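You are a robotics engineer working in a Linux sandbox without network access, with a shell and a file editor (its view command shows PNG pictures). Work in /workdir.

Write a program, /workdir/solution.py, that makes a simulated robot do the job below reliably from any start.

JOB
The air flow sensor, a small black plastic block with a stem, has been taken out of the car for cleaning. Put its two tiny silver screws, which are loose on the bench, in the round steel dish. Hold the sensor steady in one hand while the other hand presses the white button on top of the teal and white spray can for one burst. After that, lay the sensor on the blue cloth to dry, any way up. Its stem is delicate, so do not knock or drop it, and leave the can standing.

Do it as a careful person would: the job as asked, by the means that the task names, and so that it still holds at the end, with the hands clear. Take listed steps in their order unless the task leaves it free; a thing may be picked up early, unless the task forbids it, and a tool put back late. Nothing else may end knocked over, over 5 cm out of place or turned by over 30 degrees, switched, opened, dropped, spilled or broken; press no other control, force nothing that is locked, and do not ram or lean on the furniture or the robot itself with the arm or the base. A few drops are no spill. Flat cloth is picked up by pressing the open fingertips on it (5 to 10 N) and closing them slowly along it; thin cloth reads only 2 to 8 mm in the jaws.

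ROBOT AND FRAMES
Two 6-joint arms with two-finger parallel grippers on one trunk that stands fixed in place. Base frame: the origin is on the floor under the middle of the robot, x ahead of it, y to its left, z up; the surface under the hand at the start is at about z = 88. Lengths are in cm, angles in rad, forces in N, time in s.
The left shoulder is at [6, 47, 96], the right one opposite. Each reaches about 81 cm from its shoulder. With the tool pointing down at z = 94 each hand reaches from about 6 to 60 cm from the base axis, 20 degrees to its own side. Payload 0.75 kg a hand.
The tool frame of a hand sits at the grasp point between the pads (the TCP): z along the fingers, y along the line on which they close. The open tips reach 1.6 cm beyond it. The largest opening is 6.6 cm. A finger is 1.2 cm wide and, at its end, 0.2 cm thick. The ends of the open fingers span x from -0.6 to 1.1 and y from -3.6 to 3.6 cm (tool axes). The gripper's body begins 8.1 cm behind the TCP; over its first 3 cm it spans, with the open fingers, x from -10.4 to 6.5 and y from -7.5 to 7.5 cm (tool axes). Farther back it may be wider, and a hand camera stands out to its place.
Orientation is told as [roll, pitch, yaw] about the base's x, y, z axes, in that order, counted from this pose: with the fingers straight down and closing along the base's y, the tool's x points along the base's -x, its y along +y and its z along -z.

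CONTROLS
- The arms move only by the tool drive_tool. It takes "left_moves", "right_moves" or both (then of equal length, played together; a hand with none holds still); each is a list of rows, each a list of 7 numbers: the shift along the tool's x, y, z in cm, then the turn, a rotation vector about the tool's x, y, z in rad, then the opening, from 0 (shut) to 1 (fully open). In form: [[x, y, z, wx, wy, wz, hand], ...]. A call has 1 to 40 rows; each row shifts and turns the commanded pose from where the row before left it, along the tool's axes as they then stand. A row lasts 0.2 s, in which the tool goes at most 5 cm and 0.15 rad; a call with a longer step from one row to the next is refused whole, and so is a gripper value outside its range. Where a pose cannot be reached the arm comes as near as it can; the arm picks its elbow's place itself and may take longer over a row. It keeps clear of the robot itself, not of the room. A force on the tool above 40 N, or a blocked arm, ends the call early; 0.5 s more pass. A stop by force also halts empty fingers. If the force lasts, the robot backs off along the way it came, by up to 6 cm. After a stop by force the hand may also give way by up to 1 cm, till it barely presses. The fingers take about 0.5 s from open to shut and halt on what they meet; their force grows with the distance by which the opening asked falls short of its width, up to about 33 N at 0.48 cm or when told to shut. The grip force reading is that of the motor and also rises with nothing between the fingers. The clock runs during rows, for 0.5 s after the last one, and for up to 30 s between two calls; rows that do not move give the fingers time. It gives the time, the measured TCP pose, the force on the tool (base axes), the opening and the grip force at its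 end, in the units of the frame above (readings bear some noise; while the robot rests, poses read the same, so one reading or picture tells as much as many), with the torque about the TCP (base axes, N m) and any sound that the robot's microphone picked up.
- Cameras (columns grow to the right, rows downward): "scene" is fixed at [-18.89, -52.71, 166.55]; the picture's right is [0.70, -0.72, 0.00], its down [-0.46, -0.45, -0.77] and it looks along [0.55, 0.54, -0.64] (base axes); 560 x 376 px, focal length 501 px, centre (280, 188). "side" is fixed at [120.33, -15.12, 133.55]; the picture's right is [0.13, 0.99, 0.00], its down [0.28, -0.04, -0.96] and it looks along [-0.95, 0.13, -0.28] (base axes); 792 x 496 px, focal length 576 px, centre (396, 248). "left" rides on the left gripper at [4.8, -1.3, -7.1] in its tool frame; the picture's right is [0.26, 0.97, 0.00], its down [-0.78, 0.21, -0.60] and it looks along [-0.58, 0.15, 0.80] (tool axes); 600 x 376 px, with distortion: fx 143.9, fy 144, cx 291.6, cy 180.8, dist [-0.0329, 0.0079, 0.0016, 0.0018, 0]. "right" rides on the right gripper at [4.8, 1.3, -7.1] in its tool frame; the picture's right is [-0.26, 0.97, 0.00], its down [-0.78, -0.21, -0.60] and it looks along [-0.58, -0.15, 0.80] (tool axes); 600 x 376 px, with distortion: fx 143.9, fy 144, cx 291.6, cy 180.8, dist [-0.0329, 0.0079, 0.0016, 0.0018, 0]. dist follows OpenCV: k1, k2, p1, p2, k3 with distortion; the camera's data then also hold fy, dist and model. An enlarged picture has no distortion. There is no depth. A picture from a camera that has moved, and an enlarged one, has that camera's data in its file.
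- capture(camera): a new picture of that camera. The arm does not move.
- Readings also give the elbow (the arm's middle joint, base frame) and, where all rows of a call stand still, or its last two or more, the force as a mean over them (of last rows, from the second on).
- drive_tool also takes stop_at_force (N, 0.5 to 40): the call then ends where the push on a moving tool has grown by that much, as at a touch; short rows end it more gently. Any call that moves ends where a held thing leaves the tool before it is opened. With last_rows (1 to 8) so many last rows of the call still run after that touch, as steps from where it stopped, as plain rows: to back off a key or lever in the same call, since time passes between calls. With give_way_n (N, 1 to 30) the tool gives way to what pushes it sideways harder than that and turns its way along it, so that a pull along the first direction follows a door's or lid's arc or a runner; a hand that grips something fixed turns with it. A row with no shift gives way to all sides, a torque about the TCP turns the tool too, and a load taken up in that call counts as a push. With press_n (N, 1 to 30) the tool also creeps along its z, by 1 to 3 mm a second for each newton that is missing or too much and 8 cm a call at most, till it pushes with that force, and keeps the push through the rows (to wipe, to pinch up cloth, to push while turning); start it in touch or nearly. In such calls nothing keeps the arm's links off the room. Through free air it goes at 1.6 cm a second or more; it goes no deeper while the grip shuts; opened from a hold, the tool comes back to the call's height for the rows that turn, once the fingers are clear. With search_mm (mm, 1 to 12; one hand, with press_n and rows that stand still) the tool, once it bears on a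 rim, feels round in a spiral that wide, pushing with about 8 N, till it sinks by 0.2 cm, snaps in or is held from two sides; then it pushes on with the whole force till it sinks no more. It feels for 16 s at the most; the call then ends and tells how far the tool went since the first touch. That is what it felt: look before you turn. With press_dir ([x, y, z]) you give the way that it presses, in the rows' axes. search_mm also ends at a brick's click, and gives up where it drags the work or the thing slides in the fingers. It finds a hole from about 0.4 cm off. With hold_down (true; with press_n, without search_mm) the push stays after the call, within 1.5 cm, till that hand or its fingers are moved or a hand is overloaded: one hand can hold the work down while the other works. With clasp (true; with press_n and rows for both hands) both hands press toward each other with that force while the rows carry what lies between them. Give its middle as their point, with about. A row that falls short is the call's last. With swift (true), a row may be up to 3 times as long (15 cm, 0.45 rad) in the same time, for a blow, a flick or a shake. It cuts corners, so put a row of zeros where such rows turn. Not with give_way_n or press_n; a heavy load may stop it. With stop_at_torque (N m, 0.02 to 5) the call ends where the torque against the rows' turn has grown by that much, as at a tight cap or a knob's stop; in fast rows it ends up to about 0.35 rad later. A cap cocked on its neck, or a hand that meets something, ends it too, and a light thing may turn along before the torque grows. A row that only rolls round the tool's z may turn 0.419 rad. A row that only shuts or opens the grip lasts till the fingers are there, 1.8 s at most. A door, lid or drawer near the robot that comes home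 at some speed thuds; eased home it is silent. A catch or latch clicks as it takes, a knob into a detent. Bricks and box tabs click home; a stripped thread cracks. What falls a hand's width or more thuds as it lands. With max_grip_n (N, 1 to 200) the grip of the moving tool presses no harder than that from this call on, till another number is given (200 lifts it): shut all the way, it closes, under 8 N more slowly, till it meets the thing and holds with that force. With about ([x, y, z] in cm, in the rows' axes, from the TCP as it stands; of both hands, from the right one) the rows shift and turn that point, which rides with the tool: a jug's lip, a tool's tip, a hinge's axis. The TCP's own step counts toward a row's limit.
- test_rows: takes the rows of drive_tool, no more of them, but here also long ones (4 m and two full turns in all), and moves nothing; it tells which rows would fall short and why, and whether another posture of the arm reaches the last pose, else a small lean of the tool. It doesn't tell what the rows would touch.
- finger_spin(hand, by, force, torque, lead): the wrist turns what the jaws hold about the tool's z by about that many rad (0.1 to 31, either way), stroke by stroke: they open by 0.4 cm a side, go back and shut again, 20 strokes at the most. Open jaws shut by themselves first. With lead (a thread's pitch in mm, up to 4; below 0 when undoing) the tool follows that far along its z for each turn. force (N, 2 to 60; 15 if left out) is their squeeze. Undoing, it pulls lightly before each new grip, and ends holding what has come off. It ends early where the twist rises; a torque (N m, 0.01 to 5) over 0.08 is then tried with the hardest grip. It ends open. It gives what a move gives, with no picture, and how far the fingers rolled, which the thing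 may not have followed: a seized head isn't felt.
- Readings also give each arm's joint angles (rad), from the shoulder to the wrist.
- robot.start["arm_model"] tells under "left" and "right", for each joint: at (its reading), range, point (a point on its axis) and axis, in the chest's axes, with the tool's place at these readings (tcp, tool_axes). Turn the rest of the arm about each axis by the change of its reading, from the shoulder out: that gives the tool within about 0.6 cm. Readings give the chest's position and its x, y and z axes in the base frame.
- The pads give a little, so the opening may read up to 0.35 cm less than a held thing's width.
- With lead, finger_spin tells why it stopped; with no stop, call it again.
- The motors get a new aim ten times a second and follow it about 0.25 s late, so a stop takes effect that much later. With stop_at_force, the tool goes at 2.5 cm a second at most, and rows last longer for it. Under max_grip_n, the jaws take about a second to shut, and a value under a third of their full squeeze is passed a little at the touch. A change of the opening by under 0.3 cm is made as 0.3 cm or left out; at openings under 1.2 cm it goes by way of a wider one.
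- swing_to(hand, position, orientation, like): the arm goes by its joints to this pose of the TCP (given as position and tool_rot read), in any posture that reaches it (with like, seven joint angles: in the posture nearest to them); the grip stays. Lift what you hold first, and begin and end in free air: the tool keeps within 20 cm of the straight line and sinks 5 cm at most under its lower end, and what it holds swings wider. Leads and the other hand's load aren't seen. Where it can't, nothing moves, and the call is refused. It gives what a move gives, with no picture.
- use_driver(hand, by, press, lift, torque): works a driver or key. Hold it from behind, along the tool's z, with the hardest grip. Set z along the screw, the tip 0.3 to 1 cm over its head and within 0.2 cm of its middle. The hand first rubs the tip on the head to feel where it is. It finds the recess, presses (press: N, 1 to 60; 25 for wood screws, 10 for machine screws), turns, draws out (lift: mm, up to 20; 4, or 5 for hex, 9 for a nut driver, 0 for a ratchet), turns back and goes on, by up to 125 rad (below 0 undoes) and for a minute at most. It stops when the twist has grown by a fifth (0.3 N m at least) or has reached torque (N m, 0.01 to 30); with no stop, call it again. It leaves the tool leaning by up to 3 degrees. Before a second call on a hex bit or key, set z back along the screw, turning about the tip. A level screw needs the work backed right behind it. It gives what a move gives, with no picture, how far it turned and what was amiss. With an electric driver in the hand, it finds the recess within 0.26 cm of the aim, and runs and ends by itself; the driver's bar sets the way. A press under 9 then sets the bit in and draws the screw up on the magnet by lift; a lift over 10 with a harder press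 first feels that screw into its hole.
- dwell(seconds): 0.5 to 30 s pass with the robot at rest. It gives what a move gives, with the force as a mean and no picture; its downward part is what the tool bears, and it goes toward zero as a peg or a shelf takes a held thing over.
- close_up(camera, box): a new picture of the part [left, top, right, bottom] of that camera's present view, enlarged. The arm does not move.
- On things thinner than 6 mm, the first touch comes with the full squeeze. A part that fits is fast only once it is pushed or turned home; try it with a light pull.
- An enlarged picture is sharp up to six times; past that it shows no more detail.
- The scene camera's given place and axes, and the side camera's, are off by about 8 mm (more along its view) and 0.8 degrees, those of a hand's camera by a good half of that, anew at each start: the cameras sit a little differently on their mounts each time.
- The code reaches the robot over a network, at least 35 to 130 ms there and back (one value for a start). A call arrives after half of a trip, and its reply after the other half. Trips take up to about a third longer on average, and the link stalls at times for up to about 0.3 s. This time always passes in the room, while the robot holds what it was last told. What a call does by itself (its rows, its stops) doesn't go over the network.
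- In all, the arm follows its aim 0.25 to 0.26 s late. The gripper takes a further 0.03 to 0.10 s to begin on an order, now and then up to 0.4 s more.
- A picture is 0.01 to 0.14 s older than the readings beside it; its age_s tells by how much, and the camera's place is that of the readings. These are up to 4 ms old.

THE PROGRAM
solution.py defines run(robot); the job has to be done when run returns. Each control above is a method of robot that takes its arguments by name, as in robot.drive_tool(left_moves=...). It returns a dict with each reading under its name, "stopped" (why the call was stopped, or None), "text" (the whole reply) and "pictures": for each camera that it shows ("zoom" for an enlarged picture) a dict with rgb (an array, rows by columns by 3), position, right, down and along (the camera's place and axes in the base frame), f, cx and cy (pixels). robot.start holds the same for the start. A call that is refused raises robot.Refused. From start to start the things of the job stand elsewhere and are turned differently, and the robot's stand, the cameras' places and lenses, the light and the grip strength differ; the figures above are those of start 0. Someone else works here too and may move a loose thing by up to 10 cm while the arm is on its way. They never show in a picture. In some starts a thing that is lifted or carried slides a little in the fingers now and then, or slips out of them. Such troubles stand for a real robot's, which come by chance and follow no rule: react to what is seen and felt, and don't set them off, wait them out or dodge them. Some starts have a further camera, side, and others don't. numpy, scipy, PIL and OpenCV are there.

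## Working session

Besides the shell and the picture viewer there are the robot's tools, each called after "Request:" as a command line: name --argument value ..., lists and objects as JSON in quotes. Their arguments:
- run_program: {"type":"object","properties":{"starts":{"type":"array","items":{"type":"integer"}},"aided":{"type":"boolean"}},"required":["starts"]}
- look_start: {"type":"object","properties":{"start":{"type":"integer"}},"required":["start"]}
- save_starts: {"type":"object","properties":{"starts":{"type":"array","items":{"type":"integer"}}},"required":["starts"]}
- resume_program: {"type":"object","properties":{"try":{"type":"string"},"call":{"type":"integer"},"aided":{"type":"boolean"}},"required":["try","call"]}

Start 0 reads:
time_s: 0.0
left_position: [30.07, 47.05, 115.83]
left_tool_rot: [0.0, 0.005, 0.0]
left_wrist_force: [0.4, -0.3, -0.2]
left_ft_torque: [0.03, 0.06, -0.01]
left_gripper_width: 6.59
left_grasp_force: 0.0
left_joint angles: [-0.002, -0.337, 0.0, 1.585, 0.0, 1.899, -0.002]
left_elbow: [1.73, 47.0, 126.3]
right_position: [30.05, -47.05, 115.81]
right_tool_rot: [0.0, 0.009, 0.002]
right_wrist_force: [-0.5, 0.3, 0.0]
right_ft_torque: [-0.05, -0.03, 0.01]
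right_gripper_width: 6.59
right_grasp_force: 0.0
right_joint angles: [-0.002, -0.335, 0.0, 1.585, 0.0, 1.901, -0.003]
right_elbow: [1.79, -47.0, 126.3]
chest position: [0.0, 0.01, 95.99]
chest axes: [[1.0, 0.0, 0.0], [0.0, 1.0, 0.0], [0.0, 0.0, 1.0]]
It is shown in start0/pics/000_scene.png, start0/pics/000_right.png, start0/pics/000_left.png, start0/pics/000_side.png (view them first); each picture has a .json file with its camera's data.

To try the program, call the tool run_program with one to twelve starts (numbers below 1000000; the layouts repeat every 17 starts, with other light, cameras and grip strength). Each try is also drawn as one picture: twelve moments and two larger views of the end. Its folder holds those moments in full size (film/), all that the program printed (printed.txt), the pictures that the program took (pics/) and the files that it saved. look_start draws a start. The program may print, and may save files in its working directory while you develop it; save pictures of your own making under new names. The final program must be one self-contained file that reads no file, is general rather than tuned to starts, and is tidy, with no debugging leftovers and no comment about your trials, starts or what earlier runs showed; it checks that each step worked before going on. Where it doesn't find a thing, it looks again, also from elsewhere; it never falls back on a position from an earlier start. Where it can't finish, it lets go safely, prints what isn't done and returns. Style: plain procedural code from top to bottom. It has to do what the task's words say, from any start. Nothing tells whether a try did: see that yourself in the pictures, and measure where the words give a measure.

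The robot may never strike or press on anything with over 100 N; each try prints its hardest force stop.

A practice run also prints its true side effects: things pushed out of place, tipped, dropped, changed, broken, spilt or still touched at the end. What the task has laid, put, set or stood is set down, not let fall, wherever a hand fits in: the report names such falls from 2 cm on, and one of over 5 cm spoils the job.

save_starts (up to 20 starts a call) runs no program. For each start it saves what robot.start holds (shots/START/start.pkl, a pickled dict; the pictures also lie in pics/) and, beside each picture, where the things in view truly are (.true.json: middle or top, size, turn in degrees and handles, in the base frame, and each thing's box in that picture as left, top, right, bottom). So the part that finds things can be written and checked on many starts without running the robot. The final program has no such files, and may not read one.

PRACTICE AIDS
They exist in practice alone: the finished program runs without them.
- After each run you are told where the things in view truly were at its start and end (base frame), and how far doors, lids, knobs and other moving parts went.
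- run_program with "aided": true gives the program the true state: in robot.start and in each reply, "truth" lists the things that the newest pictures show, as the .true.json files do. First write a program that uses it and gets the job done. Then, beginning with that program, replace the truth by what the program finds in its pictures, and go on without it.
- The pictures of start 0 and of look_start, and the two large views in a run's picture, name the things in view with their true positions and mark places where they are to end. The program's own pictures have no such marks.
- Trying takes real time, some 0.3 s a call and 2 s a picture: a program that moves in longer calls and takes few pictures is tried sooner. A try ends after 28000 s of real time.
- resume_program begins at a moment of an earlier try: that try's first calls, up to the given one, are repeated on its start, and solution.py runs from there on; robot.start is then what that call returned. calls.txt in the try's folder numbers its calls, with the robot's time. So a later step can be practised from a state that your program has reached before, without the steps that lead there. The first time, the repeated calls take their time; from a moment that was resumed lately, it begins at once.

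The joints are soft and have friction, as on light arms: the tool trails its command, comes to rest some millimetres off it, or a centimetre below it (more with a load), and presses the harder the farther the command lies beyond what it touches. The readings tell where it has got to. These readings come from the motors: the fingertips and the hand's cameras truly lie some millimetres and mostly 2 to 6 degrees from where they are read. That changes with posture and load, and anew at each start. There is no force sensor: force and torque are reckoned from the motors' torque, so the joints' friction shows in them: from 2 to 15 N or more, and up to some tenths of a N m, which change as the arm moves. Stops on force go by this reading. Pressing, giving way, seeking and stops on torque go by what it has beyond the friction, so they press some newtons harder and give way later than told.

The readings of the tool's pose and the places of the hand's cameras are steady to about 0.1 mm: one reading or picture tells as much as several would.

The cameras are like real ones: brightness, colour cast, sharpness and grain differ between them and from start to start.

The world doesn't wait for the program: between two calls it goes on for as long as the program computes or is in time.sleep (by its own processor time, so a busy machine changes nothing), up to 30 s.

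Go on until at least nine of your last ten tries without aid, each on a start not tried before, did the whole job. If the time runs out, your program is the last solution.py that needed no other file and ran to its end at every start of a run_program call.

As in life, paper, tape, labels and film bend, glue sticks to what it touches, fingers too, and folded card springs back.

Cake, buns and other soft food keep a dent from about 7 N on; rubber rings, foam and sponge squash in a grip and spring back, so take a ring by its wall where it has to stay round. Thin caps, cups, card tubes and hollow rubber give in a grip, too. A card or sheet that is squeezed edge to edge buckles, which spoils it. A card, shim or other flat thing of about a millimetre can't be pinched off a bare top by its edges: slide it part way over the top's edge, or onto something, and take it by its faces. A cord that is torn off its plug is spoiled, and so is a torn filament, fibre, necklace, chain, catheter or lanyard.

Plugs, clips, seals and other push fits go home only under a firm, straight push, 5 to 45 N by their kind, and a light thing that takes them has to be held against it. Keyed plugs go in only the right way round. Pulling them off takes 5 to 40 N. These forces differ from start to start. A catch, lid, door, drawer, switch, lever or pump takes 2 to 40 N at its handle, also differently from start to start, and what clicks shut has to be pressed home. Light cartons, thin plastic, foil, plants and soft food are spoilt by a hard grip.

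```bash
cd /workdir; ls -laR . | head -50; cat start0/pics/*.json; nproc; python3 -c "import cv2, scipy, numpy; print(cv2.__version__, scipy.__version__, numpy.__version__)"; python3 --version; pip list 2>/dev/null
```

```text
.:
total 16
drwxr-xr-x  4 agent agent 4096 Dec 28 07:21 .
drwxr-xr-x 22 root  root  4096 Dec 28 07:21 ..
drwxr-xr-x  2 agent agent 4096 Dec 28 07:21 pics
drwxr-xr-x  3 agent agent 4096 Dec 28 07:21 start0

./pics:
total 8
drwxr-xr-x 2 agent agent 4096 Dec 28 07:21 .
drwxr-xr-x 4 agent agent 4096 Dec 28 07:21 ..

./start0:
total 12
drwxr-xr-x 3 agent agent 4096 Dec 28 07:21 .
drwxr-xr-x 4 agent agent 4096 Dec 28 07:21 ..
drwxr-xr-x 2 agent agent 4096 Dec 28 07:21 pics

./start0/pics:
total 1488
drwxr-xr-x 2 agent agent   4096 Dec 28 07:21 .
drwxr-xr-x 3 agent agent   4096 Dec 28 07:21 ..
-rw-r--r-- 1 agent agent    273 Jan  1  1970 000_left.json
-rw-r--r-- 1 agent agent 271922 Jan  1  1970 000_left.png
-rw-r--r-- 1 agent agent    274 Jan  1  1970 000_right.json
-rw-r--r-- 1 agent agent 320300 Jan  1  1970 000_right.png
-rw-r--r-- 1 agent agent    198 Jan  1  1970 000_scene.json
-rw-r--r-- 1 agent agent 373818 Jan  1  1970 000_scene.png
-rw-r--r-- 1 agent agent    197 Jan  1  1970 000_side.json
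-rw-r--r-- 1 agent agent 523571 Jan  1  1970 000_side.png
{"position": [25.28, 45.74, 122.91], "right": [-0.2559, 0.9668, 0.0023], "down": [0.7786, 0.2046, 0.5932], "along": [0.573, 0.1536, -0.8051], "f": 143.9, "cx": 291.6, "cy": 180.8, "fy": 144.0, "dist": [-0.0329, 0.0079, 0.0016, 0.0018, 0], "model": "radial", "age_s": 0.137}{"position": [25.33, -45.71, 122.97], "right": [0.2557, 0.9667, -0.0], "down": [0.7799, -0.2062, 0.5909], "along": [0.5713, -0.1511, -0.8068], "f": 143.9, "cx": 291.6, "cy": 180.8, "fy": 144.0, "dist": [-0.0329, 0.0079, 0.0016, 0.0018, 0], "model": "radial", "age_s": 0.141}{"position": [-18.89, -52.71, 166.55], "right": [0.6984, -0.7157, 0.0], "down": [-0.4574, -0.4464, -0.7691], "along": [0.5504, 0.5371, -0.6392], "f": 501.4, "cx": 280.0, "cy": 188.0, "age_s": 0.123}{"position": [120.33, -15.12, 133.55], "right": [0.1318, 0.9913, 0.0], "down": [0.2751, -0.0366, -0.9607], "along": [-0.9524, 0.1266, -0.2775], "f": 576.1, "cx": 396.0, "cy": 248.0, "age_s": 0.123}2
4.12.0 1.16.1 2.3.5
Python 3.13.15
```

View /workdir/start0/pics/000_scene.png

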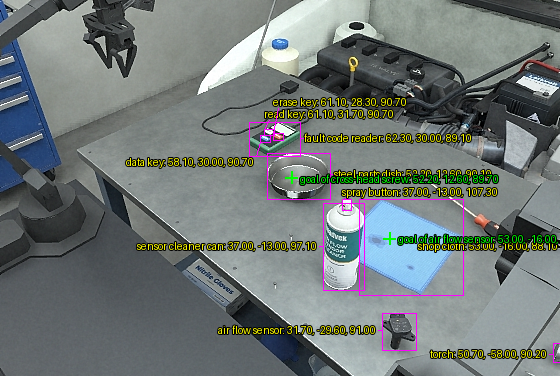

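View /workdir/start0/pics/000_side.png

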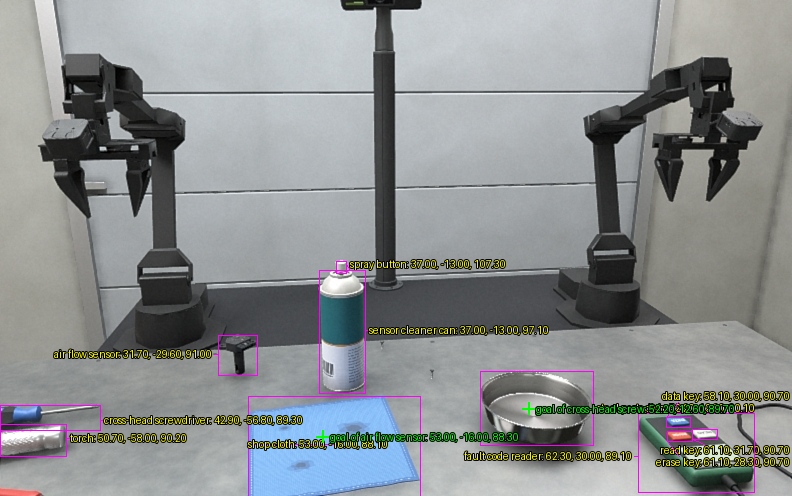

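View /workdir/start0/pics/000_left.png

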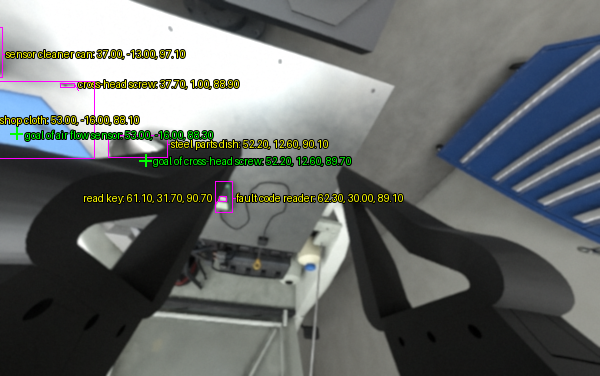

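View /workdir/start0/pics/000_right.png

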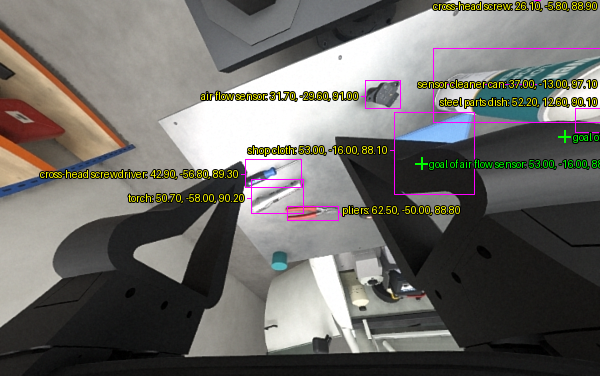

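Request:
save_starts --starts '[0,1,2,3,4,5,6,7,8,9,10,11,12,13,14,15,16]'

```text
shots/0: start.pkl, pics/000_scene.true.json, pics/000_right.true.json, pics/000_left.true.json, pics/000_side.true.json
shots/1: start.pkl, pics/000_scene.true.json, pics/000_right.true.json, pics/000_left.true.json, pics/000_side.true.json
shots/2: start.pkl, pics/000_scene.true.json, pics/000_right.true.json, pics/000_left.true.json, pics/000_side.true.json
shots/3: start.pkl, pics/000_scene.true.json, pics/000_right.true.json, pics/000_left.true.json, pics/000_side.true.json
shots/4: start.pkl, pics/000_scene.true.json, pics/000_right.true.json, pics/000_left.true.json, pics/000_side.true.json
shots/5: start.pkl, pics/000_scene.true.json, pics/000_right.true.json, pics/000_left.true.json, pics/000_side.true.json
shots/6: start.pkl, pics/000_scene.true.json, pics/000_right.true.json, pics/000_left.true.json, pics/000_side.true.json
shots/7: start.pkl, pics/000_scene.true.json, pics/000_right.true.json, pics/000_left.true.json, pics/000_side.true.json
shots/8: start.pkl, pics/000_scene.true.json, pics/000_right.true.json, pics/000_left.true.json, pics/000_side.true.json
shots/9: start.pkl, pics/000_scene.true.json, pics/000_right.true.json, pics/000_left.true.json, pics/000_side.true.json
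shots/10: start.pkl, pics/000_scene.true.json, pics/000_right.true.json, pics/000_left.true.json, pics/000_side.true.json
shots/11: start.pkl, pics/000_scene.true.json, pics/000_right.true.json, pics/000_left.true.json, pics/000_side.true.json
shots/12: start.pkl, pics/000_scene.true.json, pics/000_right.true.json, pics/000_left.true.json, pics/000_side.true.json
shots/13: start.pkl, pics/000_scene.true.json, pics/000_right.true.json, pics/000_left.true.json, pics/000_side.true.json
shots/14: start.pkl, pics/000_scene.true.json, pics/000_right.true.json, pics/000_left.true.json, pics/000_side.true.json
shots/15: start.pkl, pics/000_scene.true.json, pics/000_right.true.json, pics/000_left.true.json, pics/000_side.true.json
shots/16: start.pkl, pics/000_scene.true.json, pics/000_right.true.json, pics/000_left.true.json, pics/000_side.true.json
```

```bash
cd /workdir; ls shots/0 shots/0/pics; cat shots/0/pics/000_scene.true.json; echo; cat shots/0/pics/000_right.true.json; echo; python3 -c "
import pickle,pprint
s=pickle.load(open('shots/0/start.pkl','rb'))
for k,v in s.items():
    if k=='pictures':
        for c,p in v.items(): print(c,{a:(b if a!='rgb' else b.shape) for a,b in p.items()})
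    else: print(k, ':', pprint.pformat(v,width=200))
"
```

```text
shots/0:
pics
start.pkl

shots/0/pics:
000_left.json
000_left.png
000_left.true.json
000_right.json
000_right.png
000_right.true.json
000_scene.json
000_scene.png
000_scene.true.json
000_side.json
000_side.png
000_side.true.json
{"time_s": 0.0, "things": [{"name": "cross-head screw", "centre": [26.1, -5.8, 88.9], "size": [0.7, 0.6, 1.7], "yaw": -79.0, "tilt": 0, "foot_top_z": [88.0, 89.7]}, {"name": "steel parts dish", "centre": [52.2, 12.6, 90.1], "size": [15.0, 14.6, 4.2], "yaw": 128.0, "tilt": 0, "foot_top_z": [88.0, 92.2], "box": [267, 153, 330, 199]}, {"name": "cross-head screw", "centre": [37.7, 1.0, 88.9], "size": [0.7, 0.6, 1.7], "yaw": -1.0, "tilt": 0, "foot_top_z": [88.0, 89.7]}, {"name": "air flow sensor", "centre": [31.7, -29.6, 91.0], "size": [5.0, 4.8, 6.1], "yaw": -43.0, "tilt": 0, "foot_top_z": [88.0, 94.1], "box": [382, 313, 416, 350]}, {"name": "spray button", "centre": [37.0, -13.0, 107.3], "handles": [[37.0, -13.0, 108.0]], "moves": "slides", "axis": [0.0, 0.0, -1.0], "now": -0.0, "shut_open": [0.0, 0.3], "box": [342, 199, 351, 210]}, {"name": "shop cloth", "centre": [53.0, -16.0, 88.1], "corners": [[64.0, -24.9, 88.3], [61.9, -5.0, 88.1], [42.1, -7.2, 88.1], [44.3, -26.9, 88.1]], "top_z": 88.3, "own_corners": [[42.1, -7.2, 88.1], [44.3, -26.9, 88.1], [64.0, -24.9, 88.3], [61.9, -5.0, 88.1]], "lies_open": 1.0, "box": [359, 199, 463, 295]}, {"name": "cross-head screwdriver", "centre": [42.9, -56.8, 89.3], "size": [17.8, 3.1, 2.7], "yaw": -82.0, "tilt": 0, "foot_top_z": [88.0, 90.7]}, {"name": "torch", "centre": [50.7, -58.0, 90.2], "size": [16.7, 4.4, 4.4], "yaw": -78.0, "tilt": 0, "foot_top_z": [88.0, 92.4], "handles": [[50.1, -55.7, 89.8]], "box": [553, 343, 560, 362]}, {"name": "sensor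 cleaner can", "centre": [37.0, -13.0, 97.1], "size": [6.7, 6.7, 18.3], "yaw": -90.0, "tilt": 0, "foot_top_z": [88.0, 106.3], "box": [323, 203, 364, 290]}, {"name": "data key", "centre": [58.1, 30.0, 90.7], "handles": [[58.1, 30.0, 90.9]], "moves": "slides", "axis": [0.0, 0.0, -1.0], "now": -0.0, "shut_open": [0.0, 0.2], "box": [260, 135, 270, 142]}, {"name": "read key", "centre": [61.1, 31.7, 90.7], "handles": [[61.1, 31.7, 90.9]], "moves": "slides", "axis": [0.0, 0.0, -1.0], "now": -0.0, "shut_open": [0.0, 0.2], "box": [264, 129, 274, 135]}, {"name": "pliers", "centre": [62.5, -50.0, 88.8], "size": [17.3, 4.0, 1.6], "yaw": 80.0, "tilt": 1, "foot_top_z": [87.8, 89.7], "handles": [[61.0, -53.9, 88.7]]}, {"name": "erase key", "centre": [61.1, 28.3, 90.7], "handles": [[61.1, 28.3, 90.9]], "moves": "slides", "axis": [0.0, 0.0, -1.0], "now": -0.0, "shut_open": [0.0, 0.2], "box": [273, 133, 283, 140]}, {"name": "fault code reader", "centre": [62.3, 30.0, 89.1], "size": [8.0, 14.0, 2.3], "yaw": -90.0, "tilt": 0, "foot_top_z": [88.0, 90.3], "box": [249, 122, 300, 156]}]}
{"time_s": 0.0, "things": [{"name": "cross-head screw", "centre": [26.1, -5.8, 88.9], "size": [0.7, 0.6, 1.7], "yaw": -79.0, "tilt": 0, "foot_top_z": [88.0, 89.7], "box": [527, -16, 553, -1]}, {"name": "steel parts dish", "centre": [52.2, 12.6, 90.1], "size": [15.0, 14.6, 4.2], "yaw": 128.0, "tilt": 0, "foot_top_z": [88.0, 92.2], "box": [575, 108, 632, 132]}, {"name": "cross-head screw", "centre": [37.7, 1.0, 88.9], "size": [0.7, 0.6, 1.7], "yaw": -1.0, "tilt": 0, "foot_top_z": [88.0, 89.7]}, {"name": "air flow sensor", "centre": [31.7, -29.6, 91.0], "size": [5.0, 4.8, 6.1], "yaw": -43.0, "tilt": 0, "foot_top_z": [88.0, 94.1], "box": [365, 80, 400, 108]}, {"name": "spray button", "centre": [37.0, -13.0, 107.3],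 "handles": [[37.0, -13.0, 108.0]], "moves": "slides", "axis": [0.0, 0.0, -1.0], "now": -0.0, "shut_open": [0.0, 0.3]}, {"name": "shop cloth", "centre": [53.0, -16.0, 88.1], "corners": [[64.0, -24.9, 88.3], [61.9, -5.0, 88.1], [42.1, -7.2, 88.1], [44.3, -26.9, 88.1]], "top_z": 88.3, "own_corners": [[42.1, -7.2, 88.1], [44.3, -26.9, 88.1], [64.0, -24.9, 88.3], [61.9, -5.0, 88.1]], "lies_open": 1.0, "box": [394, 112, 474, 194]}, {"name": "cross-head screwdriver", "centre": [42.9, -56.8, 89.3], "size": [17.8, 3.1, 2.7], "yaw": -82.0, "tilt": 0, "foot_top_z": [88.0, 90.7], "box": [245, 159, 301, 187]}, {"name": "torch", "centre": [50.7, -58.0, 90.2], "size": [16.7, 4.4, 4.4], "yaw": -78.0, "tilt": 0, "foot_top_z": [88.0, 92.4], "handles": [[50.1, -55.7, 89.8]], "box": [251, 179, 303, 213]}, {"name": "sensor cleaner can", "centre": [37.0, -13.0, 97.1], "size": [6.7, 6.7, 18.3], "yaw": -90.0, "tilt": 0, "foot_top_z": [88.0, 106.3], "box": [433, 48, 640, 122]}, {"name": "data key", "centre": [58.1, 30.0, 90.7], "handles": [[58.1, 30.0, 90.9]], "moves": "slides", "axis": [0.0, 0.0, -1.0], "now": -0.0, "shut_open": [0.0, 0.2]}, {"name": "read key", "centre": [61.1, 31.7, 90.7], "handles": [[61.1, 31.7, 90.9]], "moves": "slides", "axis": [0.0, 0.0, -1.0], "now": -0.0, "shut_open": [0.0, 0.2]}, {"name": "pliers", "centre": [62.5, -50.0, 88.8], "size": [17.3, 4.0, 1.6], "yaw": 80.0, "tilt": 1, "foot_top_z": [87.8, 89.7], "handles": [[61.0, -53.9, 88.7]], "box": [287, 206, 338, 220]}, {"name": "erase key", "centre": [61.1, 28.3, 90.7], "handles": [[61.1, 28.3, 90.9]], "moves": "slides", "axis": [0.0, 0.0, -1.0], "now": -0.0, "shut_open": [0.0, 0.2]}, {"name": "fault code reader", "centre": [62.3, 30.0, 89.1], "size": [8.0, 14.0, 2.3], "yaw": -90.0, "tilt": 0, "foot_top_z": [88.0, 90.3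]}]}
stopped : None
text : ('time_s: 0.0\n'
 'left_position: [30.07, 47.05, 115.83]\n'
 'left_tool_rot: [0.0, 0.005, 0.0]\n'
 'left_wrist_force: [0.4, -0.3, -0.2]\n'
 'left_ft_torque: [0.03, 0.06, -0.01]\n'
 'left_gripper_width: 6.59\n'
 'left_grasp_force: 0.0\n'
 'left_joint angles: [-0.002, -0.337, 0.0, 1.585, 0.0, 1.899, -0.002]\n'
 'left_elbow: [1.73, 47.0, 126.3]\n'
 'right_position: [30.05, -47.05, 115.81]\n'
 'right_tool_rot: [0.0, 0.009, 0.002]\n'
 'right_wrist_force: [-0.5, 0.3, 0.0]\n'
 'right_ft_torque: [-0.05, -0.03, 0.01]\n'
 'right_gripper_width: 6.59\n'
 'right_grasp_force: 0.0\n'
 'right_joint angles: [-0.002, -0.335, 0.0, 1.585, 0.0, 1.901, -0.003]\n'
 'right_elbow: [1.79, -47.0, 126.3]\n'
 'chest position: [0.0, 0.01, 95.99]\n'
 'chest axes: [[1.0, 0.0, 0.0], [0.0, 1.0, 0.0], [0.0, 0.0, 1.0]]')
time_s : 0.0
left_position : [30.07, 47.05, 115.83]
left_tool_rot : [0.0, 0.005, 0.0]
left_wrist_force : [0.4, -0.3, -0.2]
left_ft_torque : [0.03, 0.06, -0.01]
left_gripper_width : 6.59
left_grasp_force : 0.0
left_joint angles : [-0.002, -0.337, 0.0, 1.585, 0.0, 1.899, -0.002]
left_elbow : [1.73, 47.0, 126.3]
right_position : [30.05, -47.05, 115.81]
right_tool_rot : [0.0, 0.009, 0.002]
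right_wrist_force : [-0.5, 0.3, 0.0]
right_ft_torque : [-0.05, -0.03, 0.01]
right_gripper_width : 6.59
right_grasp_force : 0.0
right_joint angles : [-0.002, -0.335, 0.0, 1.585, 0.0, 1.901, -0.003]
right_elbow : [1.79, -47.0, 126.3]
chest position : [0.0, 0.01, 95.99]
chest axes : [[1.0, 0.0, 0.0], [0.0, 1.0, 0.0], [0.0, 0.0, 1.0]]
scene {'position': array([-18.89, -52.71, 166.55]), 'right': array([ 0.6984, -0.7157,  0.    ]), 'down': array([-0.4574, -0.4464, -0.7691]), 'along': array([ 0.5504,  0.5371, -0.6392]), 'f': 501.4, 'cx': 280.0, 'cy': 188.0, 'age_s': 0.123, 'rgb': (376, 560, 3)}
right {'position': array([ 25.33, -45.71, 122.97]), 'right': array([ 0.2557,  0.9667, -0.    ]), 'down': array([ 0.7799, -0.2062,  0.5909]), 'along': array([ 0.5713, -0.1511, -0.8068]), 'f': 143.9, 'cx': 291.6, 'cy': 180.8, 'fy': 144.0, 'dist': array([-0.0329,  0.0079,  0.0016,  0.0018,  0.    ]), 'model': 'radial', 'age_s': 0.141, 'rgb': (376, 600, 3)}
left {'position': array([ 25.28,  45.74, 122.91]), 'right': array([-0.2559,  0.9668,  0.0023]), 'down': array([0.7786, 0.2046, 0.5932]), 'along': array([ 0.573 ,  0.1536, -0.8051]), 'f': 143.9, 'cx': 291.6, 'cy': 180.8, 'fy': 144.0, 'dist': array([-0.0329,  0.0079,  0.0016,  0.0018,  0.    ]), 'model': 'radial', 'age_s': 0.137, 'rgb': (376, 600, 3)}
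side {'position': array([120.33, -15.12, 133.55]), 'right': array([0.1318, 0.9913, 0.    ]), 'down': array([ 0.2751, -0.0366, -0.9607]), 'along': array([-0.9524,  0.1266, -0.2775]), 'f': 576.1, 'cx': 396.0, 'cy': 248.0, 'age_s': 0.123, 'rgb': (496, 792, 3)}
arm_model : {'left': {'at': [-0.00192, -0.33615, 0.0, 1.58458, 0.00035, 1.89962, -0.00209],
          'axis': [[0.0, 0.0, -1.0], [-0.0019, 1.0, 0.0], [0.0, 0.0, 0.0], [-0.0019, 1.0, 0.0], [-0.9485, -0.0018, -0.3169], [-0.0017, 1.0, -0.0003], [0.0065, 0.0003, 1.0]],
          'point': [[6.0, 47.0, -4.81], [6.0, 47.0, 0.0], [6.0, 47.0, 0.0], [1.72, 46.99, 30.29], [20.69, 47.03, 36.62], [30.18, 47.04, 39.79], [30.11, 47.04, 29.32]],
          'range': [[-3.05433, 3.05433], [-1.81514, 1.22173], [0.0, 0.0], [0.03491, 3.10669], [-3.05433, 3.05433], [-1.8326, 2.19911], [-3.05433, 3.05433]],
          'slides': [False, False, False, False, False, False, False],
          'tcp': [30.06, 47.04, 19.82],
          'tool_axes': [[-1.0, -0.0005, 0.0057], [-0.0005, 1.0, -0.0003], [-0.0057, -0.0003, -1.0]]},
 'right': {'at': [-0.00192, -0.33528, 0.0, 1.58441, -0.00017, 1.90119, -0.00367],
           'axis': [[0.0, 0.0, 1.0], [0.0019, 1.0, 0.0], [0.0, 0.0, 0.0], [0.0019, 1.0, 0.0], [0.9487, -0.0018, 0.3162], [0.0019, 1.0, -0.0001], [-0.0087, -0.0001, -1.0]],
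           'point': [[6.0, -47.0, -4.8], [6.0, -47.0, 0.0], [6.0, -47.0, 0.0], [1.75, -46.99, 30.29], [20.72, -47.03, 36.61], [30.21, -47.05, 39.77], [30.12, -47.05, 29.3]],
           'range': [[-3.05433, 3.05433], [-1.81514, 1.22173], [0.0, 0.0], [0.03491, 3.10669], [-3.05433, 3.05433], [-1.8326, 2.19911], [-3.05433, 3.05433]],
           'slides': [False, False, False, False, False, False, False],
           'tcp': [30.05, -47.05, 19.8],
           'tool_axes': [[-1.0, -0.0009, 0.0079], [-0.0009, 1.0, -0.0001], [-0.0079, -0.0001, -1.0]]}}
```

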